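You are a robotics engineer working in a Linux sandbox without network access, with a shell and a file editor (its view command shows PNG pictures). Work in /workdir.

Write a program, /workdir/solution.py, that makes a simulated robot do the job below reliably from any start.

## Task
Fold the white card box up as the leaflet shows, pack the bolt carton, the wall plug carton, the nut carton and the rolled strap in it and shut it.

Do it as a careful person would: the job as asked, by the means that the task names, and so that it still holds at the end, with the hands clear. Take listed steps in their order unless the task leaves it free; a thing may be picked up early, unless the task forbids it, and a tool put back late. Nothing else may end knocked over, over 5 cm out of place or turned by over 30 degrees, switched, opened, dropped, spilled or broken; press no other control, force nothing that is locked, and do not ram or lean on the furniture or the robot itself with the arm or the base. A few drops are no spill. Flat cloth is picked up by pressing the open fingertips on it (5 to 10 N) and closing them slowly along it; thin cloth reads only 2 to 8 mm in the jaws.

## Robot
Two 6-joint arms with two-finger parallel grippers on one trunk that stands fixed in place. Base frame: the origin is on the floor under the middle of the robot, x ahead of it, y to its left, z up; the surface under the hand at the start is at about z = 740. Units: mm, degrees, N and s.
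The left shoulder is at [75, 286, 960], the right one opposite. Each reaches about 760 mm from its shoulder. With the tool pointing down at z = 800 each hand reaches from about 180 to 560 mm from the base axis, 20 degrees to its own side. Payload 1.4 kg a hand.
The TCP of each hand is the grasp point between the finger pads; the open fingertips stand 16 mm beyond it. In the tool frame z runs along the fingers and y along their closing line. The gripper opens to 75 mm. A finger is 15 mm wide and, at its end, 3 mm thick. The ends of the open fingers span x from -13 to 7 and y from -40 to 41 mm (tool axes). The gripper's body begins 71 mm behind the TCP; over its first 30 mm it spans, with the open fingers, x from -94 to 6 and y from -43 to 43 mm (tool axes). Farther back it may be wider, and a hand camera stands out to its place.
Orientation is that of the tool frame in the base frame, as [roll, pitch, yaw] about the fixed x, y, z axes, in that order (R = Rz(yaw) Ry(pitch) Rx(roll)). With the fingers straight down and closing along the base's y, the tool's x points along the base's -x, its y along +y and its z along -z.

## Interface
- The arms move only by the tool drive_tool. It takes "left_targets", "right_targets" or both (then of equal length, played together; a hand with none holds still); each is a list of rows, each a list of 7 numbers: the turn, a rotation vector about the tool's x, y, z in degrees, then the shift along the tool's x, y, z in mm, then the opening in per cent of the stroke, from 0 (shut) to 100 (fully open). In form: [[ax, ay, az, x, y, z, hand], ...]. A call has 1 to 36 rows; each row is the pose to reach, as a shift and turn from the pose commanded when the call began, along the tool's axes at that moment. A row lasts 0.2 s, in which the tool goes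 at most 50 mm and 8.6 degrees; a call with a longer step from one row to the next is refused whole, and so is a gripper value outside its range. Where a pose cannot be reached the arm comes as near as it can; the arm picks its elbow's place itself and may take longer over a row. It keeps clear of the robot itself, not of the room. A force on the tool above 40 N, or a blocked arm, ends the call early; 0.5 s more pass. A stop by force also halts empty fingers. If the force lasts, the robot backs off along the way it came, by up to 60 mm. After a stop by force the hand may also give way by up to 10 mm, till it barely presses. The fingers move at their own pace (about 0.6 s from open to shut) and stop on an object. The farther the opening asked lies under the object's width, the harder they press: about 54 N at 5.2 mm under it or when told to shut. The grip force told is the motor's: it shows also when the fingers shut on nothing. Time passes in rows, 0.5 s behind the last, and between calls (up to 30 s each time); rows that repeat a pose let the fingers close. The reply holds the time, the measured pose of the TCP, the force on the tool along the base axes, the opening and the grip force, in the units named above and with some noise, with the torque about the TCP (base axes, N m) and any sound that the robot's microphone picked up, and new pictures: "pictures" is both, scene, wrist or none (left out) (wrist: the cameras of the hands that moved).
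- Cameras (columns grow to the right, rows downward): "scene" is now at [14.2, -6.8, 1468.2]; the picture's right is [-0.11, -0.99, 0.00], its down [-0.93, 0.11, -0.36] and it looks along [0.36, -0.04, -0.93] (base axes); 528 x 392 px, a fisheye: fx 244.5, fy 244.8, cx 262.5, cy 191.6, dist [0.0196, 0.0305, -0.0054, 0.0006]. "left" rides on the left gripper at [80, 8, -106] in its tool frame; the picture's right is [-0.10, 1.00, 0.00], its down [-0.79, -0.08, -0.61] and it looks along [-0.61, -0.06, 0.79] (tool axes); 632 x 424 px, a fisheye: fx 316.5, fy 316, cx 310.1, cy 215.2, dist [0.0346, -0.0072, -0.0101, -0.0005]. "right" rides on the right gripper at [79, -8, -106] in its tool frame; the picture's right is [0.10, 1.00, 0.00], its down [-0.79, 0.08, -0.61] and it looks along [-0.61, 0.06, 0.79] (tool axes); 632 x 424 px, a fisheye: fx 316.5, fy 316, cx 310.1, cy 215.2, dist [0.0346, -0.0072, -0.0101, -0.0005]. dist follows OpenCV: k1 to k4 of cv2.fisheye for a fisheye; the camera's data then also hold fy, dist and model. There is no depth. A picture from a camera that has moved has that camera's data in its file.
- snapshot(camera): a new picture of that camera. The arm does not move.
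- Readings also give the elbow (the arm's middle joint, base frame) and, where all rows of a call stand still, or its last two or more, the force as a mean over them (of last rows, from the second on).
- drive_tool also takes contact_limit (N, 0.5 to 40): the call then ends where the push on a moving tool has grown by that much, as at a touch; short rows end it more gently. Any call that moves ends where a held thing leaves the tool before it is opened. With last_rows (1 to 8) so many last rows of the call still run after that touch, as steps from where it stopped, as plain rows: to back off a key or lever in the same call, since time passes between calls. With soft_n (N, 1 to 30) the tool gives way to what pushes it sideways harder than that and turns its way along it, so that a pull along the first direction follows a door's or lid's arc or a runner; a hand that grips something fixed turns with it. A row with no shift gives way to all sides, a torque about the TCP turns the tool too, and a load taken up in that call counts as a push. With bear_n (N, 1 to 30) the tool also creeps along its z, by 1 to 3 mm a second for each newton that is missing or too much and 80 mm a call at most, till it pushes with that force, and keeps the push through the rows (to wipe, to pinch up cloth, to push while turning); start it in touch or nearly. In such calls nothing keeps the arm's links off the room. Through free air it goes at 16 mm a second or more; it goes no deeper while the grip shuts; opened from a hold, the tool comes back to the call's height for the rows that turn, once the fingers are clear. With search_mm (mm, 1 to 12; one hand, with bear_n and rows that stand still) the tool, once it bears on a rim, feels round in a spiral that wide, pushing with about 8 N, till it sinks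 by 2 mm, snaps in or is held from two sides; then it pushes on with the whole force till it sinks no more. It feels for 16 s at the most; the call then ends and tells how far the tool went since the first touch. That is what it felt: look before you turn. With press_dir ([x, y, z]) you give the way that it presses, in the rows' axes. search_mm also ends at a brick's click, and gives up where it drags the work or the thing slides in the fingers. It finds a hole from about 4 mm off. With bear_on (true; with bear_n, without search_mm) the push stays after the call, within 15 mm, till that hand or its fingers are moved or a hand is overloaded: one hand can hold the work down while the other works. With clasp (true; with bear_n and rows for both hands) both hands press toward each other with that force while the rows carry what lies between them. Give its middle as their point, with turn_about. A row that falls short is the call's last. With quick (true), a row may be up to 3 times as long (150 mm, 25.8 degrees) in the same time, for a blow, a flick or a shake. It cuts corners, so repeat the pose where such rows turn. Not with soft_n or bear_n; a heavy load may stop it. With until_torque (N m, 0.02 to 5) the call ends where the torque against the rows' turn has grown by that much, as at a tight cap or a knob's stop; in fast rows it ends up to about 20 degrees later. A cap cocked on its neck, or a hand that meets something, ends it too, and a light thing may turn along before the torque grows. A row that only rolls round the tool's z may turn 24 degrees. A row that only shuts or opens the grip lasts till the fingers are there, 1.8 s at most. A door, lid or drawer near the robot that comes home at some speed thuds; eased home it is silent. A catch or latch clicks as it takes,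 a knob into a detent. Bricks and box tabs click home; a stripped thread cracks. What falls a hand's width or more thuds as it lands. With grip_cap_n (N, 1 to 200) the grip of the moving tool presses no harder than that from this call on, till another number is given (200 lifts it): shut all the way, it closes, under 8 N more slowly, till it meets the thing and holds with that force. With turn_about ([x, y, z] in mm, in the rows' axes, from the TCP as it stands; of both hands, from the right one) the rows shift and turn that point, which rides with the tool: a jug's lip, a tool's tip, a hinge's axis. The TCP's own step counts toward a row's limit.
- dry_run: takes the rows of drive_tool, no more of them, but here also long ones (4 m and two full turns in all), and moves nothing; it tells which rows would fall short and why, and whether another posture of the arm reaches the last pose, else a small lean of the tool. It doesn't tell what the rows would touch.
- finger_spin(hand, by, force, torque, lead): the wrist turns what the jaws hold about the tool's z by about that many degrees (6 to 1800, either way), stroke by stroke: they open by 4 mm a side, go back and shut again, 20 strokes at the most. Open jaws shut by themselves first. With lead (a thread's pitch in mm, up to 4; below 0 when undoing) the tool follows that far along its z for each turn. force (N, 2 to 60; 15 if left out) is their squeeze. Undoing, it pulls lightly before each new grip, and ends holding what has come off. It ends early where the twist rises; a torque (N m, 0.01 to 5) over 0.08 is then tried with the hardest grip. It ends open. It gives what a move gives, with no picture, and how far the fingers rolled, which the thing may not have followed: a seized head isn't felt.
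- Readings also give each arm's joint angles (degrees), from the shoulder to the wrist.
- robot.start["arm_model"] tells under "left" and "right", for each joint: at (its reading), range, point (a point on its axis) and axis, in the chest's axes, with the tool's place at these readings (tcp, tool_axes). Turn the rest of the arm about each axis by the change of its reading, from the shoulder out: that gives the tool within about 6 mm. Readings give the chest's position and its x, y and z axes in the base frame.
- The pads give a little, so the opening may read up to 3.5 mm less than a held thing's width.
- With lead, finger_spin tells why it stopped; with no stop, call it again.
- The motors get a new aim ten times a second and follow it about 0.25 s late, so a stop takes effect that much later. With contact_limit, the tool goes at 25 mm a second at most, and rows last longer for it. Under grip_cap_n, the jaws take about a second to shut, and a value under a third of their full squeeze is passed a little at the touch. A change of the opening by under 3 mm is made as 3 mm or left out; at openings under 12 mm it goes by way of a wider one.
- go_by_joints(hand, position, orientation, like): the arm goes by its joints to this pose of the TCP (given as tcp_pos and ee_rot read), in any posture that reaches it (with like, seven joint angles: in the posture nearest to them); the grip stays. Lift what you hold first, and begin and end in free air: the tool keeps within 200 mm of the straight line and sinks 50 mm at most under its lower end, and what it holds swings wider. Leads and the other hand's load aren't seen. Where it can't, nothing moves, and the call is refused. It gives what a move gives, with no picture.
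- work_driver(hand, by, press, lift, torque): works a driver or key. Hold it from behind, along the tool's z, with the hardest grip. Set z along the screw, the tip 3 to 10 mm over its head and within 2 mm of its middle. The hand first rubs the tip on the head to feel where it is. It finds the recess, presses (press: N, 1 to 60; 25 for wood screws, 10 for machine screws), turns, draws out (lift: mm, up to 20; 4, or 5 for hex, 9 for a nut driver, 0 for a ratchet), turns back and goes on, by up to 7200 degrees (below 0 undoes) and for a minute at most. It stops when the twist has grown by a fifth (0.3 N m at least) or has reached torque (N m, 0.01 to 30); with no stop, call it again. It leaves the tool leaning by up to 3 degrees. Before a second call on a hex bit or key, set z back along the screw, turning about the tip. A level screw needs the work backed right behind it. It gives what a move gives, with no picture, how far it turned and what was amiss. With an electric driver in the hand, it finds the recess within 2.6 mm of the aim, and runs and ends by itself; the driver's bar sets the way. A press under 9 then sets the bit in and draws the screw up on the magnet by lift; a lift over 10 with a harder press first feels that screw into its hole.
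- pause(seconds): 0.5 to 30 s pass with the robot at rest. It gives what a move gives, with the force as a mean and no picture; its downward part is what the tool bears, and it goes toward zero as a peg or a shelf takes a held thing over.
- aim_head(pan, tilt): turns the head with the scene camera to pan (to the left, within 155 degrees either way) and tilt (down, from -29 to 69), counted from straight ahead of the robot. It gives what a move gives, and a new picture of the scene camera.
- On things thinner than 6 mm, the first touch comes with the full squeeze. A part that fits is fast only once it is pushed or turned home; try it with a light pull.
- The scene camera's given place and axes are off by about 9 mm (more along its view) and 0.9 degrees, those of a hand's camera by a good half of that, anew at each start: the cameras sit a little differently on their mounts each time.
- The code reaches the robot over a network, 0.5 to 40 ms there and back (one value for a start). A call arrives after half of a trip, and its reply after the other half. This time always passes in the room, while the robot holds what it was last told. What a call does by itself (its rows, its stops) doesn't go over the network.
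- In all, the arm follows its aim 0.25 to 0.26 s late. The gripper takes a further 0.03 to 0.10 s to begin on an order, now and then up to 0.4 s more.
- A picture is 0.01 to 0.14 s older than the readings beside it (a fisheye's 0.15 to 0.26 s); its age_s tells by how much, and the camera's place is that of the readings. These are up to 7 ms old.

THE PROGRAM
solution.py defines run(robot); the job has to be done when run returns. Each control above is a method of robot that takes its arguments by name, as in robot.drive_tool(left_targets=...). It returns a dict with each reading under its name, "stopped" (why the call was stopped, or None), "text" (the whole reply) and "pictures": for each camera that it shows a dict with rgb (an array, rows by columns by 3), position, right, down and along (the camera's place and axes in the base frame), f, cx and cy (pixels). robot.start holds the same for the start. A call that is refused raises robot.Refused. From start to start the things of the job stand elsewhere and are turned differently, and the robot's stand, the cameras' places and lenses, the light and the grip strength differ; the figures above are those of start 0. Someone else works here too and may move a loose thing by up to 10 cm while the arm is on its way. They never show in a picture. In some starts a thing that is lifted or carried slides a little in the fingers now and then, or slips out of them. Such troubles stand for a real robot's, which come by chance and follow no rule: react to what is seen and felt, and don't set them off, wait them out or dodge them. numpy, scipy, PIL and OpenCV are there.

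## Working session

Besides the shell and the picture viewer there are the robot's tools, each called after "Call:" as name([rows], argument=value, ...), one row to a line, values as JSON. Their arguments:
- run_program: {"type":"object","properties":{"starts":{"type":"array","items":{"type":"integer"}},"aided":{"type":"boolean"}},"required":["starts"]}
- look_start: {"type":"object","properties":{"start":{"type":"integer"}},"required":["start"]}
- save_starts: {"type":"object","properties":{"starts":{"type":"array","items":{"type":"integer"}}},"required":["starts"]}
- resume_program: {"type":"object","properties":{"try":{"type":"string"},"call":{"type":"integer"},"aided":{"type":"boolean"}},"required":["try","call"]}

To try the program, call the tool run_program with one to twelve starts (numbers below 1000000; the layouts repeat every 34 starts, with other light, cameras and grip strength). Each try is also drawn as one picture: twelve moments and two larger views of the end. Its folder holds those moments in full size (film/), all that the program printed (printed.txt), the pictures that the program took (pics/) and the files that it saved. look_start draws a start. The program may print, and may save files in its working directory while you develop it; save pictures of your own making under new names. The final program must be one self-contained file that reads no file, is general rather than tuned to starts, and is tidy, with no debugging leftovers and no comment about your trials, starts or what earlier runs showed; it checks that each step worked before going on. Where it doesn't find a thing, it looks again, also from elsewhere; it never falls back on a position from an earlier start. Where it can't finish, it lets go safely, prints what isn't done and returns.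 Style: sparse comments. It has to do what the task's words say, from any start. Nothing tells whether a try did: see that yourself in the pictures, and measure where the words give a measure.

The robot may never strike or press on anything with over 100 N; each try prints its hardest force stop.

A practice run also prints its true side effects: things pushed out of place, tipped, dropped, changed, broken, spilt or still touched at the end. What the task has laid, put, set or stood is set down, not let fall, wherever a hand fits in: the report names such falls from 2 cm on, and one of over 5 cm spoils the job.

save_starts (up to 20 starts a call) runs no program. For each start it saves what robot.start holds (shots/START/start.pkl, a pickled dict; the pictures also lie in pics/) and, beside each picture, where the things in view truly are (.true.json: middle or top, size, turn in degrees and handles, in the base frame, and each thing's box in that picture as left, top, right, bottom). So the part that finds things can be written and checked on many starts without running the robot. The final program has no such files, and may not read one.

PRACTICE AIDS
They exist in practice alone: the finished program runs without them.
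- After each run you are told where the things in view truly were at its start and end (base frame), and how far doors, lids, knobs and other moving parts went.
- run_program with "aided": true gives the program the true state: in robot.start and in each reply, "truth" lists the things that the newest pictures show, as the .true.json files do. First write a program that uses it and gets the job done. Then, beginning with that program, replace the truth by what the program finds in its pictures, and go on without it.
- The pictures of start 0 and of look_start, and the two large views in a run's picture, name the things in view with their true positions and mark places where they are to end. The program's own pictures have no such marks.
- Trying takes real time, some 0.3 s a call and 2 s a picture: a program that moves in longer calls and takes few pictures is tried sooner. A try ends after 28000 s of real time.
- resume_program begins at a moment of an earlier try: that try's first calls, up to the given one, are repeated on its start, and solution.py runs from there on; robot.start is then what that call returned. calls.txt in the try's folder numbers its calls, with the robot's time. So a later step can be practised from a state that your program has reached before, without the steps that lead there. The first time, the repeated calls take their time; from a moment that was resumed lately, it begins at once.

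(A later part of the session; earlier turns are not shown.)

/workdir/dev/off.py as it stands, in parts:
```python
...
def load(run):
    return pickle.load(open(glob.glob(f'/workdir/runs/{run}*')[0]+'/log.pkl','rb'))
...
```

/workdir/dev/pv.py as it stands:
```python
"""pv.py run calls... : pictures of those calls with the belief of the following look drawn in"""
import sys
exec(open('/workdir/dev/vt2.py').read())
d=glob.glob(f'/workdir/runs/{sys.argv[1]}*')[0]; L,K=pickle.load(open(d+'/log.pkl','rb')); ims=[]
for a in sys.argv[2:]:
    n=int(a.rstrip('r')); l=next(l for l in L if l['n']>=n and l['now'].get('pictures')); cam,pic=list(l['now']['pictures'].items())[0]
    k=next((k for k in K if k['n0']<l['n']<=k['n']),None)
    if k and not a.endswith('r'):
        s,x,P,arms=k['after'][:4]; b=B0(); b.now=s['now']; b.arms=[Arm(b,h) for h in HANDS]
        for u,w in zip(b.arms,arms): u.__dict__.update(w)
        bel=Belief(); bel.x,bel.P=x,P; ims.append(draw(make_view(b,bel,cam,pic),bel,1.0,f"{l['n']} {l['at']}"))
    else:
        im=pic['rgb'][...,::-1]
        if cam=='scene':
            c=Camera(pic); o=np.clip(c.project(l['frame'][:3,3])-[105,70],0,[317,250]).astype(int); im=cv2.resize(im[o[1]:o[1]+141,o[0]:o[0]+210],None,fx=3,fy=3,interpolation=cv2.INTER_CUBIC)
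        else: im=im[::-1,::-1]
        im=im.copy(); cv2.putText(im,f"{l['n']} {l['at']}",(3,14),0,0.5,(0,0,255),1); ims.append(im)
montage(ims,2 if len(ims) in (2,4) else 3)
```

Call:
run_program(starts=[1,10,16,8], aided=true)

```text
start 1: the program ran to its end; ended at 486 s after 252 calls; force stops 0; side effects: none; picture: runs/063_start1/film.png
truly, at the start (base frame, mm): white card box middle [439.0, 238.0, 741.0], turned 1.0 degrees; bolt carton middle [625.0, -117.0, 763.0], turned -106.0 degrees; white card box inside top [439.0, 240.0, 743.0], turned 1.0 degrees; wall plug carton middle [550.0, -117.0, 763.0], turned -106.0 degrees; nut carton middle [494.0, -49.0, 763.0], turned -106.0 degrees; rolled strap middle [415.0, -104.0, 763.0], turned -106.0 degrees; white card box left side middle [311.0, 236.0, 741.0], turned to -0.0 degrees (shut 90.0, open 0.0); white card box left front ear middle [313.0, 133.0, 741.0], turned to -0.0 degrees (shut 90.0, open 0.0); white card box front wall middle [441.0, 135.0, 741.0], turned to -0.0 degrees (shut 90.0, open 0.0); white card box left back ear middle [309.0, 338.0, 741.0], turned to 0.0 degrees (shut 90.0, open 0.0); white card box back wall middle [437.0, 341.0, 741.0], turned to -0.0 degrees (shut 90.0, open 0.0); white card box wall top middle [442.0, 105.0, 741.0], turned to -0.0 degrees (shut 90.0, open 0.0); white card box inner wall middle [442.0, 76.0, 741.0], turned to -0.0 degrees (shut 90.0, open 0.0); wax tin middle [420.0, -265.0, 761.0], turned -90.0 degrees; white card box right side middle [567.0, 240.0, 741.0], turned to 0.0 degrees (shut 90.0, open 0.0); fittings board middle [524.0, -89.0, 746.0], turned -106.0 degrees
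truly, at the end (base frame, mm): white card box middle [376.0, 310.0, 742.0], turned 8.0 degrees; bolt carton middle [625.0, -117.0, 763.0], turned -106.0 degrees; white card box inside top [375.0, 312.0, 743.0], turned 8.0 degrees; wall plug carton middle [550.0, -117.0, 763.0], turned -106.0 degrees; nut carton middle [494.0, -49.0, 763.0], turned -106.0 degrees; rolled strap middle [415.0, -104.0, 763.0], turned -106.0 degrees; white card box lid middle [347.0, 509.0, 741.0], turned to 0.0 degrees (shut 90.0, open 0.0); white card box left lid wing middle [231.0, 496.0, 741.0], turned to -0.0 degrees (shut 90.0, open 0.0); white card box lid flap middle [334.0, 602.0, 742.0], turned to 0.3 degrees (shut 90.0, open 0.0); white card box left back ear middle [288.0, 373.0, 773.0], turned to 87.6 degrees (shut 90.0, open 0.0); white card box back wall middle [361.0, 412.0, 742.0], turned to -0.0 degrees (shut 90.0, open 0.0); white card box right back ear middle [441.0, 395.0, 772.0], turned to 86.9 degrees (shut 90.0, open 0.0); white card box right lid wing middle [463.0, 529.0, 742.0], turned to 0.1 degrees (shut 90.0, open 0.0); wax tin lid middle [420.0, -410.0, 746.0], turned -90.0 degrees; white card box left side middle [270.0, 295.0, 768.0], turned to 79.6 degrees (shut 90.0, open 0.0); wax pad middle [380.0, -338.0, 750.0], turned -90.0 degrees
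truly, parts that move: white card box left side turns from 90 (shut) to 0 (open) degrees: -0 at the start, -0 to 136.5 on the way, 79.6 at the end; white card box left front ear turns from 90 (shut) to 0 (open) degrees: -0 at the start, -3.9 to 151.6 on the way, 69.9 at the end; white card box front wall turns from 90 (shut) to 0 (open) degrees: -0 at the start, -3.6 to 89.9 on the way, 14.8 at the end; white card box left back ear turns from 90 (shut) to 0 (open) degrees: 0 at the start, -3.9 to 152.1 on the way, 87.6 at the end; white card box back wall turns from 90 (shut) to 0 (open) degrees: -0 at the start, -1.6 to 0.4 on the way, -0 at the end; white card box wall top turns from 90 (shut) to 0 (open) degrees: -0 at the start, -0.1 to 95.4 on the way, 42.7 at the end; white card box inner wall turns from 90 (shut) to 0 (open) degrees: -0 at the start, -0 to 108.8 on the way, 51.3 at the end; white card box right side turns from 90 (shut) to 0 (open) degrees: 0 at the start, 0 to 139.2 on the way, 81.3 at the end
FAILED in fold_front Failed('the front wall could not be gripped')

start 10: the program ran to its end; ended at 76 s after 61 calls; force stops 0; side effects: none; picture: runs/063_start10/film.png
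truly, at the start (base frame, mm): white card box middle [343.0, 126.0, 741.0], turned 8.0 degrees; bolt carton middle [501.0, -151.0, 763.0], turned -82.0 degrees; white card box inside top [342.0, 127.0, 743.0], turned 8.0 degrees; wall plug carton middle [431.0, -182.0, 763.0], turned -82.0 degrees; nut carton middle [353.0, -143.0, 763.0], turned -82.0 degrees; rolled strap middle [303.0, -226.0, 763.0], turned -82.0 degrees; fittings board middle [397.0, -167.0, 746.0], turned -82.0 degrees; white card box left front ear middle [231.0, 6.0, 741.0], turned to -0.0 degrees (shut 90.0, open 0.0); white card box left side middle [216.0, 107.0, 741.0], turned to -0.0 degrees (shut 90.0, open 0.0); white card box front wall middle [357.0, 24.0, 741.0], turned to -0.0 degrees (shut 90.0, open 0.0); white card box wall top middle [362.0, -6.0, 741.0], turned to -0.0 degrees (shut 90.0, open 0.0); white card box inner wall middle [366.0, -35.0, 741.0], turned to -0.0 degrees (shut 90.0, open 0.0); wax tin middle [320.0, -365.0, 761.0], turned -90.0 degrees; white card box left back ear middle [201.0, 209.0, 741.0], turned to 0.0 degrees (shut 90.0, open 0.0); white card box back wall middle [328.0, 228.0, 741.0], turned to -0.0 degrees (shut 90.0, open 0.0); white card box right front ear middle [484.0, 43.0, 741.0], turned to -0.0 degrees (shut 90.0, open 0.0)
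truly, at the end (base frame, mm): white card box middle [374.0, 237.0, 741.0], turned 7.0 degrees; bolt carton middle [501.0, -151.0, 763.0], turned -82.0 degrees; white card box inside top [373.0, 239.0, 743.0], turned 7.0 degrees; wall plug carton middle [431.0, -182.0, 763.0], turned -82.0 degrees; nut carton middle [353.0, -143.0, 763.0], turned -82.0 degrees; rolled strap middle [303.0, -226.0, 763.0], turned -82.0 degrees; wax tin lid middle [320.0, -510.0, 746.0], turned -90.0 degrees; white card box lid flap middle [336.0, 530.0, 742.0], turned to 0.0 degrees (shut 90.0, open 0.0); wax pad middle [280.0, -438.0, 750.0], turned -90.0 degrees; white card box lid middle [348.0, 437.0, 741.0], turned to 0.0 degrees (shut 90.0, open 0.0); white card box left lid wing middle [231.0, 425.0, 742.0], turned to 0.0 degrees (shut 90.0, open 0.0); wax tin middle [320.0, -365.0, 761.0], turned -90.0 degrees; white card box right lid wing middle [464.0, 455.0, 742.0], turned to 0.1 degrees (shut 90.0, open 0.0); white card box back wall middle [360.0, 340.0, 741.0], turned to -0.0 degrees (shut 90.0, open 0.0); white card box left back ear middle [234.0, 323.0, 742.0], turned to 0.2 degrees (shut 90.0, open 0.0); duster middle [520.0, -446.0, 762.0], its own corners [[596.0, -524.0, 741.0], [627.0, -412.0, 743.0], [473.0, -388.0, 741.0], [448.0, -579.0, 741.0]], 28% lying open
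truly, parts that move: white card box left front ear turns from 90 (shut) to 0 (open) degrees: -0 at the start, -0 to -0 on the way, 0 at the end; white card box left side turns from 90 (shut) to 0 (open) degrees: -0 at the start, -0 to 0.3 on the way, 0.3 at the end; white card box front wall turns from 90 (shut) to 0 (open) degrees: -0 at the start, -0 to 0.1 on the way, 0 at the end; white card box wall top turns from 90 (shut) to 0 (open) degrees: -0 at the start, -0.1 to -0 on the way, -0 at the end; white card box inner wall turns from 90 (shut) to 0 (open) degrees: -0 at the start, -0 to -0 on the way, 0 at the end; white card box left back ear turns from 90 (shut) to 0 (open) degrees: 0 at the start, 0 to 0.2 on the way, 0.2 at the end; white card box back wall turns from 90 (shut) to 0 (open) degrees: -0 at the start, -0 to -0 on the way, -0 at the end; white card box right front ear turns from 90 (shut) to 0 (open) degrees: -0 at the start, -0 to 0.2 on the way, 0.2 at the end
FAILED in prepare Failed('the box could not be brought within reach')

start 16: the program ran to its end; ended at 825 s after 395 calls; force stops 0; side effects: none; picture: runs/063_start16/film.png
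truly, at the start (base frame, mm): white card box middle [516.0, -6.0, 741.0], turned 20.0 degrees; bolt carton middle [696.0, -264.0, 763.0], turned -77.0 degrees; white card box inside top [515.0, -4.0, 743.0], turned 20.0 degrees; wall plug carton middle [630.0, -300.0, 763.0], turned -77.0 degrees; nut carton middle [548.0, -268.0, 763.0], turned -77.0 degrees; rolled strap middle [506.0, -354.0, 763.0], turned -77.0 degrees; white card box left back ear middle [360.0, 47.0, 741.0], turned to 0.0 degrees (shut 90.0, open 0.0); white card box left side middle [395.0, -49.0, 741.0], turned to 0.0 degrees (shut 90.0, open 0.0); white card box left lid wing middle [336.0, 147.0, 741.0], turned to 0.0 degrees (shut 90.0, open 0.0); white card box left front ear middle [431.0, -146.0, 741.0], turned to -0.0 degrees (shut 90.0, open 0.0); white card box back wall middle [480.0, 91.0, 741.0], turned to -0.0 degrees (shut 90.0, open 0.0); white card box lid middle [447.0, 184.0, 741.0], turned to -0.0 degrees (shut 90.0, open 0.0); wax tin middle [470.0, -465.0, 761.0], turned -90.0 degrees; fittings board middle [594.0, -288.0, 746.0], turned -77.0 degrees; white card box front wall middle [551.0, -103.0, 741.0], turned to -0.0 degrees (shut 90.0, open 0.0); wax pad middle [430.0, -538.0, 750.0], turned -90.0 degrees
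truly, at the end (base frame, mm): white card box middle [411.0, 169.0, 741.0], turned 4.0 degrees; white card box inside top [411.0, 171.0, 743.0], turned 4.0 degrees; wax pad middle [430.0, -538.0, 750.0], turned -90.0 degrees; wax tin middle [470.0, -465.0, 761.0], turned -90.0 degrees; wax tin lid middle [470.0, -610.0, 746.0], turned -90.0 degrees; white card box left back ear middle [334.0, 237.0, 768.0], turned to 90.3 degrees (shut 90.0, open 0.0); white card box back wall middle [406.0, 246.0, 768.0], turned to 88.3 degrees (shut 90.0, open 0.0); white card box right back ear middle [479.0, 247.0, 768.0], turned to 90.2 degrees (shut 90.0, open 0.0); white card box left lid wing middle [313.0, 166.0, 772.0], turned to 88.0 degrees (shut 90.0, open 0.0); white card box left side middle [310.0, 162.0, 768.0], turned to 89.5 degrees (shut 90.0, open 0.0); white card box lid middle [411.0, 175.0, 792.0], turned to 93.4 degrees (shut 90.0, open 0.0); fittings board middle [583.0, -287.0, 746.0], turned -76.0 degrees; duster middle [670.0, -546.0, 762.0], its own corners [[746.0, -624.0, 741.0], [777.0, -512.0, 743.0], [623.0, -488.0, 741.0], [598.0, -679.0, 741.0]], 28% lying open; white card box right lid wing middle [508.0, 179.0, 772.0], turned to 88.0 degrees (shut 90.0, open 0.0); white card box right side middle [513.0, 176.0, 768.0], turned to 89.5 degrees (shut 90.0, open 0.0)
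truly, parts that move: white card box left back ear turns from 90 (shut) to 0 (open) degrees: 0 at the start, -2.5 to 152.6 on the way, 90.3 at the end; white card box left side turns from 90 (shut) to 0 (open) degrees: 0 at the start, 0 to 135.5 on the way, 89.5 at the end; white card box left lid wing turns from 90 (shut) to 0 (open) degrees: 0 at the start, -0.1 to 145.1 on the way, 88 at the end; white card box left front ear turns from 90 (shut) to 0 (open) degrees: -0 at the start, -2.3 to 151.7 on the way, 89.6 at the end; white card box back wall turns from 90 (shut) to 0 (open) degrees: -0 at the start, -1.3 to 90.5 on the way, 88.3 at the end; white card box lid turns from 90 (shut) to 0 (open) degrees: -0 at the start, -3.3 to 93.4 on the way, 93.4 at the end; white card box front wall turns from 90 (shut) to 0 (open) degrees: -0 at the start, -4.8 to 90.4 on the way, 89.5 at the end; white card box lid flap turns from 90 (shut) to 0 (open) degrees: 0 at the start, -10.6 to 109.2 on the way, 86.5 at the end
all steps done

start 8: the program ran to its end; ended at 250 s after 129 calls; force stops 0; side effects: none; picture: runs/063_start8/film.png
truly, at the start (base frame, mm): white card box middle [430.0, 139.0, 741.0], turned 2.0 degrees; bolt carton middle [522.0, -155.0, 763.0], turned 106.0 degrees; white card box inside top [430.0, 141.0, 743.0], turned 2.0 degrees; wall plug carton middle [586.0, -115.0, 763.0], turned 106.0 degrees; nut carton middle [669.0, -143.0, 763.0], turned 106.0 degrees; rolled strap middle [707.0, -54.0, 763.0], turned 106.0 degrees; wax tin lid middle [420.0, -460.0, 746.0], turned -90.0 degrees; wax pad middle [380.0, -388.0, 750.0], turned -90.0 degrees; white card box left side middle [302.0, 134.0, 741.0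], turned to -0.0 degrees (shut 90.0, open 0.0); white card box left back ear middle [298.0, 236.0, 741.0], turned to 0.0 degrees (shut 90.0, open 0.0); white card box left front ear middle [306.0, 31.0, 741.0], turned to -0.0 degrees (shut 90.0, open 0.0); wax tin middle [420.0, -315.0, 761.0], turned -90.0 degrees; white card box back wall middle [426.0, 242.0, 741.0], turned to -0.0 degrees (shut 90.0, open 0.0); white card box front wall middle [434.0, 36.0, 741.0], turned to -0.0 degrees (shut 90.0, open 0.0); white card box wall top middle [436.0, 6.0, 741.0], turned to -0.0 degrees (shut 90.0, open 0.0); white card box left lid wing middle [305.0, 339.0, 741.0], turned to 0.0 degrees (shut 90.0, open 0.0)
truly, at the end (base frame, mm): white card box middle [359.0, 231.0, 742.0], turned 12.0 degrees; bolt carton middle [522.0, -155.0, 763.0], turned 106.0 degrees; white card box inside top [359.0, 233.0, 743.0], turned 12.0 degrees; wall plug carton middle [586.0, -115.0, 763.0], turned 106.0 degrees; nut carton middle [669.0, -143.0, 763.0], turned 106.0 degrees; rolled strap middle [707.0, -54.0, 763.0], turned 106.0 degrees; white card box lid flap middle [297.0, 519.0, 742.0], turned to 0.0 degrees (shut 90.0, open 0.0); white card box lid middle [317.0, 428.0, 741.0], turned to -0.0 degrees (shut 90.0, open 0.0); white card box left lid wing middle [201.0, 407.0, 741.0], turned to -0.0 degrees (shut 90.0, open 0.0); white card box right lid wing middle [431.0, 456.0, 742.0], turned to 0.1 degrees (shut 90.0, open 0.0); white card box left back ear middle [232.0, 309.0, 767.0], turned to -1.2 degrees (shut 90.0, open 0.0); white card box back wall middle [337.0, 332.0, 741.0], turned to 0.0 degrees (shut 90.0, open 0.0); white card box right back ear middle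 [463.0, 358.0, 742.0], turned to 0.2 degrees (shut 90.0, open 0.0); wax pad middle [380.0, -388.0, 750.0], turned -90.0 degrees; wax tin lid middle [420.0, -460.0, 746.0], turned -90.0 degrees; white card box left side middle [254.0, 209.0, 768.0], turned to 77.9 degrees (shut 90.0, open 0.0)
truly, parts that move: white card box left side turns from 90 (shut) to 0 (open) degrees: -0 at the start, -0 to 135.1 on the way, 77.9 at the end; white card box left back ear turns from 90 (shut) to 0 (open) degrees: 0 at the start, -1.5 to 0.2 on the way, -1.2 at the end; white card box left front ear turns from 90 (shut) to 0 (open) degrees: -0 at the start, -1.6 to -0 on the way, -1.2 at the end; white card box back wall turns from 90 (shut) to 0 (open) degrees: -0 at the start, -0.1 to 0.1 on the way, 0 at the end; white card box front wall turns from 90 (shut) to 0 (open) degrees: -0 at the start, -0 to 0.1 on the way, 0 at the end; white card box wall top turns from 90 (shut) to 0 (open) degrees: -0 at the start, -0.1 to -0 on the way, 0 at the end; white card box left lid wing turns from 90 (shut) to 0 (open) degrees: 0 at the start, 0 to 0 on the way, -0 at the end; white card box lid flap turns from 90 (shut) to 0 (open) degrees: 0 at the start, 0 to 0 on the way, 0 at the end
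FAILED in fold_sides Failed('the far side is not folded up')
```

```bash
cd /workdir; for s in 10 8; do echo "--- $s"; cut -c1-190 runs/063_start$s/notes.txt | head -60; done
```

```text
--- 10
[0] == survey clock 0.0
[6] take_stock<survey spot bolt carton scene [ 499. -129.  752.] ('err', array([-2.1, 22.4,  0.5]), 6, 'tilt', 0)
[6] take_stock<survey spot wall plug carton scene False False
[6] take_stock<survey spot nut carton scene [ 354. -123.  752.] ('err', array([ 1. , 20. ,  0.5]), 1, 'tilt', 0)
[6] take_stock<survey spot rolled strap scene [ 306. -207.  752.] ('err', array([ 3.4, 19. ,  0.5]), 82, 'tilt', 0)
[6] == prepare clock 9.9
[9] calibrate<prepare l q 52 0.87 [340 130   9   0] err [-2.9  4.2  1.  -0. ]
[12] calibrate<prepare l q 43 0.95 [341 132   9   0] err [-2.1  5.8  0.8 -0. ]
[15] calibrate<prepare l q 41 0.87 [341 132   9   0] err [-2.4  5.7  0.9 -0. ]
[18] calibrate<prepare l q 36 0.90 [340 132   9   0] err [-2.6  6.1  0.6 -0. ]
[21] approach<hold<drag l q 35 0.87 [341 132   9   0] err [-2.3  5.6  0.7 -0. ]
[27] check<drag_blank<prepare ls q 66 0.88 [372 227  11   0] err [-3.   6.5  0.3 -0. ]
[29] approach<hold<drag l q 28 0.83 [372 227  11   0] err [-2.9  6.8  0.2 -0. ]
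[35] check<drag_blank<prepare ls q 65 0.88 [371 237   9   0] err [-3.3  6.4  0.2 -0. ]
[37] approach<hold<drag l q 28 0.84 [371 237   9   0] err [-3.3  6.3  0.1 -0. ]
[43] check<drag_blank<prepare ls q 64 0.88 [370 242   8   0] err [-3.9  6.4  0.8 -0. ]
[45] approach<hold<drag l q 27 0.84 [370 243   8   0] err [-3.7  7.1  0.9 -0. ]
[51] check<drag_blank<prepare ls q 64 0.88 [370 243   8   0] err [-4.4  6.8  0.8 -0. ]
[53] approach<hold<drag l q 27 0.85 [370 243   8   0] err [-4.4  7.2  0.8 -0. ]
[59] check<drag_blank<prepare ls q 64 0.87 [369 243   8   0] err [-4.8  6.3  0.7 -0. ]
[59] FAILED Failed('the box could not be brought within reach') 
--- 8
[0] == survey clock 0.0
[6] take_stock<survey spot bolt carton scene [ 510. -158.  752.] ('err', array([-11.9,  -2.5,   0. ]), 0, 'tilt', 0)
[6] take_stock<survey spot wall plug carton scene [ 572. -117.  752.] ('err', array([-14.3,  -1.9,   0. ]), -7, 'tilt', 0)
[6] take_stock<survey spot nut carton scene [ 654. -145.  752.] ('err', array([-15.4,  -1.9,   0. ]), -9, 'tilt', 0)
[6] take_stock<survey spot rolled strap scene [692. -58. 752.] ('err', array([-14.9,  -4.1,   0. ]), 74, 'tilt', 0)
[6] == prepare clock 9.7
[9] calibrate<prepare l q 52 0.88 [428 138   2   0] err [-2.1 -0.7 -0.3 -0. ]
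[12] calibrate<prepare l q 42 0.94 [431 138   2   0] err [ 0.8 -1.1 -0.4  0. ]
[15] calibrate<prepare l q 42 0.88 [432 135   2   0] err [ 1.6 -4.3 -0.2 -0. ]
[18] calibrate<prepare l q 35 0.85 [433 135   2   0] err [ 2.7 -3.8 -0.4 -0. ]
[21] approach<hold<drag l q 31 0.89 [433 135   2   0] err [ 3.  -3.9 -0.3 -0. ]
[27] check<drag_blank<prepare ls q 61 0.88 [379 228   0   0] err [ 5.  -3.1 -0.8 -0. ]
[29] approach<hold<drag l q 26 0.87 [379 228   0   0] err [ 4.8 -3.4 -1.1 -0. ]
[35] check<drag_blank<prepare ls q 59 0.88 [371 244   0   0] err [ 5.2 -2.7 -0.7 -0. ]
[38] calibrate<prepare l q 32 0.69 [372 244   0   0] err [ 5.6 -2.6 -0.7 -0. ]
[41] calibrate<prepare l q 33 0.99 [371 245   0   0] err [ 4.9 -2.1 -0.7 -0. ]
[44] calibrate<prepare l q 36 0.87 [371 246   0   0] err [ 5.  -1.2 -0.9 -0. ]
[47] calibrate<prepare l q 28 0.96 [371 245   0   0] err [ 4.6 -1.5 -0.8 -0. ]
[51] calibrate<prepare r q 52 0.99 [369 240  -1   0] err [ 3.2 -6.8 -1.8  0. ]
[54] calibrate<prepare r q 45 0.81 [369 238  -1   0] err [ 2.5 -9.4 -2.3  0. ]
[57] calibrate<prepare r q 44 0.90 [369 238  -1   0] err [ 2.5 -9.5 -2.4  0. ]
[60] calibrate<prepare r q 64 0.91 [368 237  -2   0] err [ 2.4 -9.7 -2.5  0. ]
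[62] prepare s q 26 0.82 [369 237  -1   0] err [  2.7 -10.   -2.4   0. ]
[63] take_stock<prepare spot bolt carton scene [ 510. -166.  754.] ('err', array([-11.6, -11. ,   2.1]), -2, 'tilt', 0)
[63] take_stock<prepare spot wall plug carton scene [ 573. -128.  754.] ('err', array([-12.6, -12.5,   2.1]), -9, 'tilt', 0)
[63] take_stock<prepare spot nut carton scene [ 655. -158.  754.] ('err', array([-13.7, -15.3,   2.1]), -16, 'tilt', 0)
[63] take_stock<prepare spot rolled strap scene [696. -73. 754.] ('err', array([-11.1, -18.9,   2.1]), 74, 'tilt', 0)
[63] == fold_sides clock 104.2
[65] approach<hold<fold_sides r q 25 0.89 [369 235  -2   0] err [  2.7 -11.6  -2.5  -0. ]
[68] approach<catch<lift_side l q 24 0.74 [369 236  -2   0] err [  2.4 -11.7  -1.7  -0. ]
[72] check<fold_sides l q 23 0.71 [370 238  -3   0] err [ -1.8 -10.5  -1.5  -0. ] ns=35(26)*
[78] check<fold_sides l q 33 0.69 [373 239  -3   0] err [ -0.5 -10.2  -1.9  -0. ] ns=80(78)
[78]   LOW elbow/gap/limit/plate/block travel<approach<catch left [ 65.3  31.5  20.5  66.  -17.1] [  9.7  57.9  66.3  65.1  86.6 -82.8]
[80] approach<catch<lift_side l q 38 0.85 [375 238  -3   0] err [  2.2 -10.6  -2.   -0. ]
[80]   LOW elbow/gap/limit/plate/block catch<lift_side<fold_sides left [ 65.2  49.3  23.7  66.  -23.6] [  9.9  60.5  65.2  62.7  87.2 -83.1]
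[81]   LOW elbow/gap/limit/plate/block lift_side<fold_sides left [68.7 32.7 15.3 66.  -7.3] [ 10.7  50.1  75.5  68.5  85.7 -79.7]
[82]   LOW elbow/gap/limit/plate/block lift_side<fold_sides left [ 61.7  52.9  19.3  66.  -15.1] [ 11.   41.4  84.7  49.2  90.2 -81.2]
[84] check<fold_sides l q 34 0.82 [374 239  -2   0] err [  5.1 -11.1  -3.2  -0. ]
[84]   LOW elbow/gap/limit/plate/block travel<approach<catch left [ 64.8  54.1  21.5  66.  -17.7] [  9.4  58.4  64.8  66.5  86.5 -81.7]
[86] approach<catch<lift_side l q 37 0.85 [374 240  -2   0] err [  4.6 -10.4  -2.8  -0. ]
[86]   LOW elbow/gap/limit/plate/block catch<lift_side<fold_sides left [ 66.1  51.   23.8  66.  -21.4] [  9.2  60.5  67.   62.   86.5 -81. ]
[87]   LOW elbow/gap/limit/plate/block lift_side<fold_sides left [69.7 33.8 15.5 66.  -6.7] [ 10.2  49.9  76.3  68.3  85.2 -78.6]
[88]   LOW elbow/gap/limit/plate/block lift_side<fold_sides left [ 62.8  55.1  19.6  66.  -14.8] [ 10.5  41.2  85.4  49.   90.1 -80.1]
[90] check<fold_sides l q 34 0.83 [372 240  -1   0] err [  6.3 -10.9  -3.   -0. ]
[90]   LOW elbow/gap/limit/plate/block travel<approach<catch left [ 65.8  57.   21.9  66.  -17.1] [  8.9  58.   65.8  66.1  86.4 -81.5]
[92] approach<catch<lift_side l q 37 0.85 [371 241   0   0] err [  5.1 -10.   -2.4  -0. ]
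[92]   LOW elbow/gap/limit/plate/block catch<lift_side<fold_sides left [ 67.2  53.9  24.1  66.  -20.1] [  8.6  59.5  68.2  61.8  86.3 -80.1]
[93]   LOW elbow/gap/limit/plate/block lift_side<fold_sides left [71.  37.4 16.3 66.  -5.2] [  9.7  49.4  77.5  67.9  85.  -77.6]
[94]   LOW elbow/gap/limit/plate/block lift_side<fold_sides left [ 64.2  57.2  20.3  66.  -14.1] [ 10.   40.7  86.4  48.6  90.1 -79.1]
[96] check<fold_sides l q 35 0.83 [370 241   0   0] err [  7.  -10.9  -2.6  -0. ]
[96]   LOW elbow/gap/limit/plate/block travel<approach<catch left [ 67.   59.1  22.5  66.  -16. ] [  8.4  57.4  67.   65.5  86.2 -80.6]
[98] approach<catch<lift_side l q 37 0.85 [368 242   1   0] err [  5.5 -10.5  -2.3  -0. ]
[98]   LOW elbow/gap/limit/plate/block catch<lift_side<fold_sides left [ 68.4  54.8  25.   66.  -18.9] [  8.2  59.4  69.7  60.5  86.2 -79.3]
[99]   LOW elbow/gap/limit/plate/block lift_side<fold_sides left [72.2 37.5 16.9 66.  -3.3] [  9.4  48.8  78.5  67.6  84.9 -76.8]
[100]   LOW elbow/gap/limit/plate/block lift_side<fold_sides left [ 65.5  58.7  20.9  66.  -13.1] [  9.7  40.2  87.3  48.3  90.2 -78.2]
[102] check<fold_sides l q 35 0.82 [367 242   2   0] err [  7.4 -10.2  -3.2  -0. ]
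[102]   LOW elbow/gap/limit/plate/block travel<approach<catch left [ 68.3  60.9  23.2  66.  -14.5] [  7.9  56.7  68.3  64.8  86.2 -79.7]
[104] approach<catch<lift_side l q 39 0.85 [366 242   2   0] err [ 5.8 -9.8 -2.8  0. ]
[104]   LOW elbow/gap/limit/plate/block catch<lift_side<fold_sides left [ 69.7  57.2  25.5  66.  -17. ] [  7.7  58.3  70.9  60.4  86.2 -78.2]
[105]   LOW elbow/gap/limit/plate/block lift_side<fold_sides left [73.4 40.6 17.5 66.  -1.5] [  9.   48.2  79.7  67.3  84.7 -75.7]
```

```bash
cd /workdir && python3 dev/lg.py 063_start8 64 90 lr ns,fs | cut -c1-200; python3 -c "
import pickle
for s in (1,8,10,16):
    M=pickle.load(open(f'runs/063_start{s}/state.pkl','rb')); LY=pickle.load(open('dev/layouts.pkl','rb'))
    print(s,[round(M[k][1][0]['edge']) for k in ('prepare','fold_sides') if k in M],LY[s]['edge'])
"; python3 dev/pv.py 063_start8 80 84 86 90
```

```text
64 drive travel<approach<hold l: at[-87 279 166] err[0 2 1] F[0 0 0] gap 36.0 r: at[-7 -55 21] err[-2 2 1] F[-1 -1 1] gap 0.0
65 snaps view<approach<hold right ns=0 fs=0
66 drive hold<fold_sides l: at[-87 279 166] err[0 2 1] F[0 1 -0] gap 36.0 r: at[-9 -49 12] err[-4 7 8] F[-3 -7 25] gap 0.0
67 drive travel<approach<catch l: at[-124 2 21] err[-1 2 -0] F[0 -1 -1] gap 73.0 r: at[-10 -49 11] err[-5 7 8] F[-2 -4 23] gap 0.0
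68 snaps view<approach<catch left ns=0 fs=0
69 drive catch<lift_side<fold_sides l: at[-126 1 1] err[-3 1 -1] F[-1 -1 1] gap 73.0 r: at[-10 -50 11] err[-5 7 8] F[-1 -4 23] gap 0.0
70 drive lift_side<fold_sides l: at[-93 2 47] err[5 2 4] F[-3 -0 -4] gap 73.2 r: at[-7 -50 11] err[-1 7 7] F[1 -2 21] gap 0.0
71 drive lift_side<fold_sides l: at[-127 0 63] err[0 0 -0] F[-1 -0 0] gap 73.0 r: at[-7 -50 11] err[-1 7 7] F[1 -3 21] gap 0.0
72 snaps view<check<fold_sides left ns=26 fs=0
73 drive travel<bend_side<fold_side l: at[-115 0 45] err[-1 0 -0] F[1 -0 -1] gap 73.0 r: at[-6 -51 12] err[-1 8 8] F[0 -2 22] gap 0.0
74 drive bend_side<fold_sides l: at[-68 3 20] err[-9 3 -2] F[-4 0 7] gap 25.2 r: at[-6 -51 11] err[-1 8 7] F[1 -2 21] gap 0.0
75 pause wait<bend_side<fold_sides l: at[-66 3 20] err[-8 3 -2] F[-4 0 5] gap 25.2 r: at[-6 -51 11] err[-1 8 7] F[1 -2 20] gap 0.0
76 drive bend_side<fold_sides l: at[-80 1 41] err[-1 1 -0] F[1 -0 -1] gap 71.0 r: at[-6 -50 12] err[-1 8 8] F[1 -4 22] gap 0.0
77 drive bend_side<fold_sides l: at[-77 2 104] err[1 2 3] F[-1 0 0] gap 71.0 r: at[-6 -50 12] err[-1 8 8] F[0 -3 21] gap 0.0
78 snaps view<check<fold_sides left ns=78 fs=0
79 drive travel<approach<catch l: at[122 11 19] err[-1 1 -2] F[-1 -1 1] gap 74.0 r: at[-8 -52 12] err[-1 8 8] F[-0 -2 22] gap 0.0
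80 snaps view<approach<catch left fs=0 ns=78
81 drive catch<lift_side<fold_sides l: at[125 10 2] err[1 0 1] F[-4 -0 2] gap 73.8 r: at[-10 -52 12] err[-0 8 8] F[0 -2 21] gap 0.0
82 drive lift_side<fold_sides l: at[75 9 42] err[-22 -1 -1] F[2 1 -0] gap 74.0 r: at[-11 -51 12] err[-2 8 8] F[-1 -2 20] gap 0.0
83 drive lift_side<fold_sides l: at[127 10 63] err[0 0 -0] F[3 0 0] gap 74.0 r: at[-11 -51 12] err[-2 8 8] F[-1 -1 21] gap 0.0
84 snaps view<check<fold_sides left fs=0 ns=78
85 drive travel<approach<catch l: at[123 11 22] err[-0 1 1] F[-3 -1 0] gap 74.0 r: at[-11 -51 12] err[-2 8 8] F[-0 -1 20] gap 0.0
86 snaps view<approach<catch left fs=0 ns=78
87 drive catch<lift_side<fold_sides l: at[122 11 3] err[-2 1 3] F[-3 -2 12] gap 73.5 r: at[-10 -52 12] err[-1 8 8] F[-1 -2 21] gap 0.0
88 drive lift_side<fold_sides l: at[74 10 42] err[-23 0 -1] F[4 1 -1] gap 74.0 r: at[-11 -52 12] err[-2 8 8] F[-1 -1 20] gap 0.0
89 drive lift_side<fold_sides l: at[127 10 63] err[-0 0 -0] F[3 -1 -1] gap 74.0 r: at[-11 -52 12] err[-2 8 8] F[-0 -2 21] gap 0.0
90 snaps view<check<fold_sides left fs=0 ns=78
1 [202, 206] 310.0
8 [210, 202] 310.0
10 [210] 210.0
16 [198, 350] 360.0
```

```bash
cd /workdir && grep -v LOW runs/063_start1/notes.txt | cut -c1-190 | sed -n '6,200p' | grep -v calibrate | head -70
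```

```text
[6] == prepare clock 9.5
[21] approach<hold<drag l q 25 0.86 [428 240   2   0] err [-10.6   1.6   0.6  -0. ]
[27] check<drag_blank<prepare ls q 61 0.89 [383 251   0   0] err [-10.3   1.5   0.4  -0. ]
[29] approach<hold<drag l q 27 0.87 [382 252   0   0] err [-10.9   1.9   0.3  -0. ]
[35] check<drag_blank<prepare ls q 59 0.88 [376 254   0   0] err [-10.8   2.3   0.4  -0. ]
[37] approach<hold<drag l q 26 0.87 [376 255   0   0] err [-11.3   2.6   0.2  -0. ]
[43] check<drag_blank<prepare ls q 60 0.87 [373 256   0   0] err [-11.5   2.6   0.3  -0. ]
[45] approach<hold<drag l q 26 0.87 [372 256   0   0] err [-11.8   2.6   0.2  -0. ]
[51] check<drag_blank<prepare ls q 60 0.87 [370 256   0   0] err [-12.    2.7   1.2  -0. ]
[78] prepare s q 26 0.84 [372 260   1   0] err [-10.3   7.4   1.8   0. ]
[79] take_stock<prepare spot bolt carton scene [616. -99. 754.] ('err', array([-8.6, 18.1,  2.4]), 2, 'tilt', 0)
[79] take_stock<prepare spot wall plug carton scene [ 546. -102.  754.] ('err', array([-4.3, 14.6,  2.4]), 0, 'tilt', 0)
[79] take_stock<prepare spot nut carton scene [492. -37. 754.] ('err', array([-2.2, 11.7,  2.4]), 2, 'tilt', 0)
[79] take_stock<prepare spot rolled strap scene False False
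[79] == fold_sides clock 117.9
[81] approach<hold<fold_sides r q 25 0.96 [372 261   1   0] err [-9.9  8.   1.8  0. ]
[84] approach<catch<lift_side l q 25 0.77 [372 261   1   0] err [-10.3   7.4   0.8   0. ]
[88] check<fold_sides l q 25 0.75 [374 262   0   0] err [-13.4   7.2   2.2   0. ] ns=32(26)*
[94] check<fold_sides l q 38 0.78 [376 263   0   0] err [-11.7   7.9   1.9   0. ] ns=80(79)
[96] approach<catch<lift_side l q 38 0.81 [378 263   0   0] err [-9.6  7.7  2.   0. ]
[100] check<fold_sides l q 38 0.85 [378 263   1   0] err [-7.   5.8  0.5  0. ]
[102] approach<catch<lift_side l q 37 0.83 [377 264   1   0] err [-7.7  6.7  0.8  0. ]
[106] check<fold_sides l q 39 0.87 [376 264   2   0] err [-5.7  6.1  0.8  0. ]
[108] approach<catch<lift_side l q 36 0.82 [375 265   2   0] err [-6.8  6.7  1.1  0. ]
[112] check<fold_sides l q 39 0.86 [374 266   3   0] err [-4.3  6.5  0.   0. ]
[114] approach<catch<lift_side l q 37 0.82 [372 266   3   0] err [-5.9  6.9  0.5  0. ]
[118] check<fold_sides l q 38 0.86 [371 266   4   0] err [-4.4  6.4  0.5  0. ]
[120] approach<catch<lift_side l q 38 0.82 [369 267   5   0] err [-5.7  6.6  0.9  0. ]
[124] check<fold_sides l q 39 0.86 [368 267   6   0] err [-3.8  6.2  0.9  0. ] fs=17(14)
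[130] check<fold_sides l q 39 0.63 [367 268   6   0] err [-4.9  7.1  1.3  0. ] fs=81(81)
[132] == fold_ears clock 236.4
[134] approach<hold<fold_ears r q 35 0.84 [365 271   7   0] err [-6.8 10.3  1.7  0. ]
[137] approach<fold_ear<fold_ears l q 48 0.77 [364 271   7   0] err [-7.7  9.5  1.8  0. ]
[145] check<fold_ears l q 44 0.76 [363 269   7   0] err [-8.7  8.1  0.9  0. ] fbe=87(88)
[147] approach<fold_ear<fold_ears l q 50 0.72 [363 268   7   0] err [-9.1  7.4  0.9  0. ]
[155] check<fold_ears l q 32 0.76 [362 268   7   0] err [-9.7  6.6  0.9  0. ] ffe=89(88)
[157] approach<fold_ear<fold_ears l q 36 0.85 [360 269   7   0] err [-11.6   7.6   0.7   0. ]
[165] check<fold_ears l q 74 0.90 [361 269   7   0] err [-9.8  7.1  0.9  0. ] nbe=89(88)
[167] approach<fold_ear<fold_ears l q 26 0.66 [361 269   7   0] err [-9.9  7.   1.3  0. ]
[175] check<fold_ears l q 57 0.76 [362 268   7   0] err [-9.4  5.8  1.2  0. ] nfe=87(88)
[176] == fold_front clock 347.6
[179] approach<hold<pin_floor l q 45 0.78 [361 268   7   0] err [-9.7  6.1  0.9  0. ]
[182] approach<catch<lift_front r q 33 0.65 [362 270   7   0] err [-9.2  8.   1.3  0. ]
[186] started<fold_front r q 44 0.69 [362 271   8   0] err [-9.   9.1  1.5  0. ]
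[188] approach<catch<lift_front r q 29 0.63 [362 271   8   0] err [-8.5  9.4  1.6  0. ]
[192] started<fold_front r q 45 0.72 [362 272   8   0] err [-9.   9.7  1.5  0. ] wall=18(16) top=-4(1)
[203] started<fold_front r q 31 0.68 [361 273   8   0] err [-9.5 11.9  1.8  0. ] wall=8(8) top=54(52)
[205] approach<hold<pin_floor l q 49 0.78 [361 271   8   0] err [-10.2   9.5   1.9   0. ] inner=-3(1)
[218] rolled<fold_front r q 31 0.51 [360 272   8   0] err [-9.5 12.   1.8  0. ] wall=87(90) top=72(70) inner=106(109) ns=83(88) fs=87(88)
[222] approach<press_tabs<fold_front l q 29 0.52 [361 271   8   0] err [-9.2 11.1  1.9  0. ] wall=94(50)* top=78(51)* inner=108(62)* fs=83(82)
[229] locked<fold_front ls q 36 0.49 [360 268   8   0] err [-10.6   8.9   1.8   0. ] wall=94(51)* top=79(48)* inner=108(64)*
[232] approach<take_wall<press_tabs ls q 42 0.50 [360 266   8   0] err [-11.2   6.9   1.6   0. ] wall=94(51)* top=80(48)* inner=107(64)*
[239] approach<take_wall<press_tabs ls q 6 0.06 [360 266   8   0] err [ -4.2 -39.1   0.6   0. ] wall=94(14)* top=80(43)* inner=107(53)* nfe=87(70)*
[246] approach<take_wall<press_tabs ls q -7 -0.08 [360 266   8   0] err [ -9.2 -43.1   0.6   0. ] wall=94(15)* top=80(43)* inner=107(51)* nfe=87(70)*
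[250] FAILED Failed('the front wall could not be gripped') 
```

View /workdir/pics/m.png

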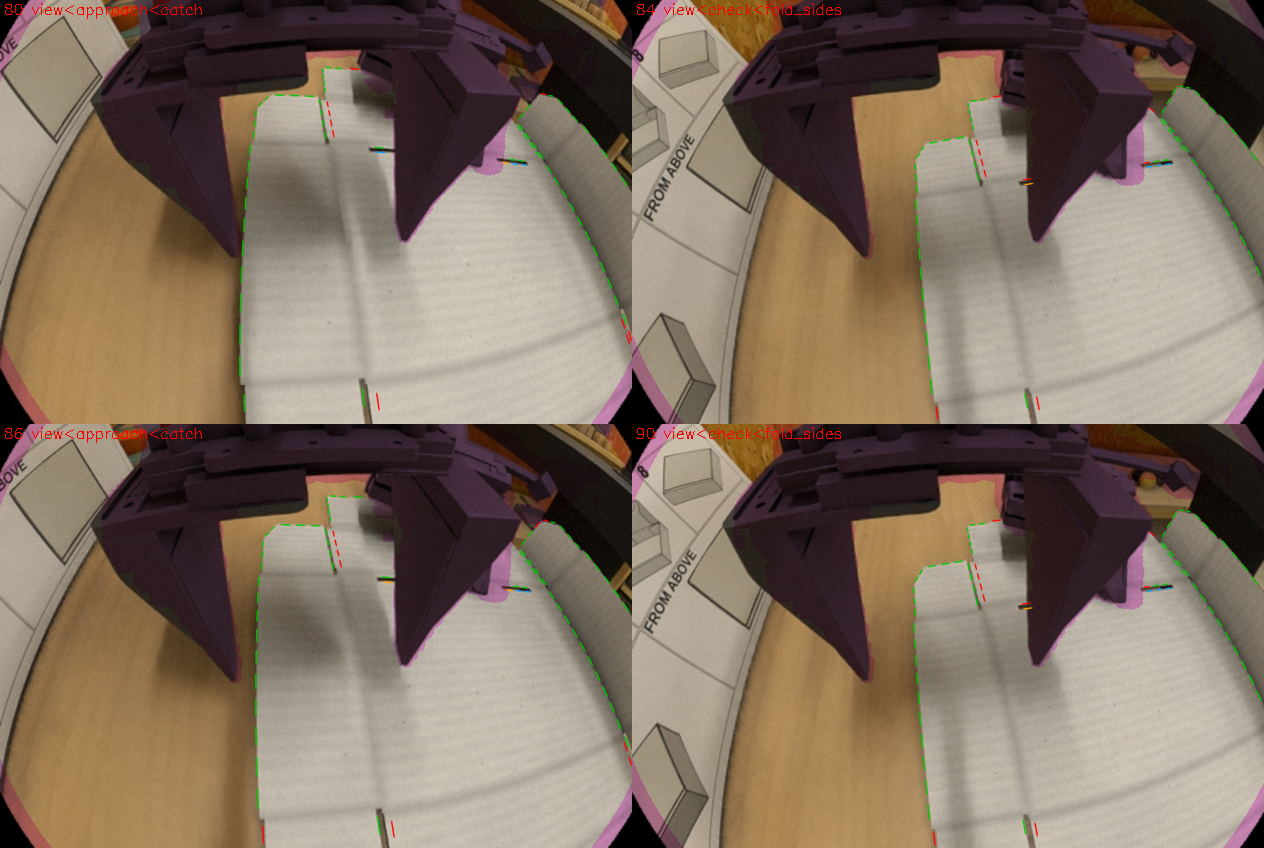

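```bash
cd /workdir && python3 - <<'E'
import pickle,cv2,numpy as np
ims=[]
for s in (1,8,10,16):
    L,K=pickle.load(open(f'runs/063_start{s}/log.pkl','rb'))
    l=[l for l in L if l['at'].startswith('view<take_stock')][0]
    ims.append(l['now']['pictures']['scene']['rgb'][...,::-1])
cv2.imwrite('pics/e.png',cv2.resize(np.vstack([np.hstack(ims[:2]),np.hstack(ims[2:])]),None,fx=1.5,fy=1.5))
E
```

```text
(no output)
```

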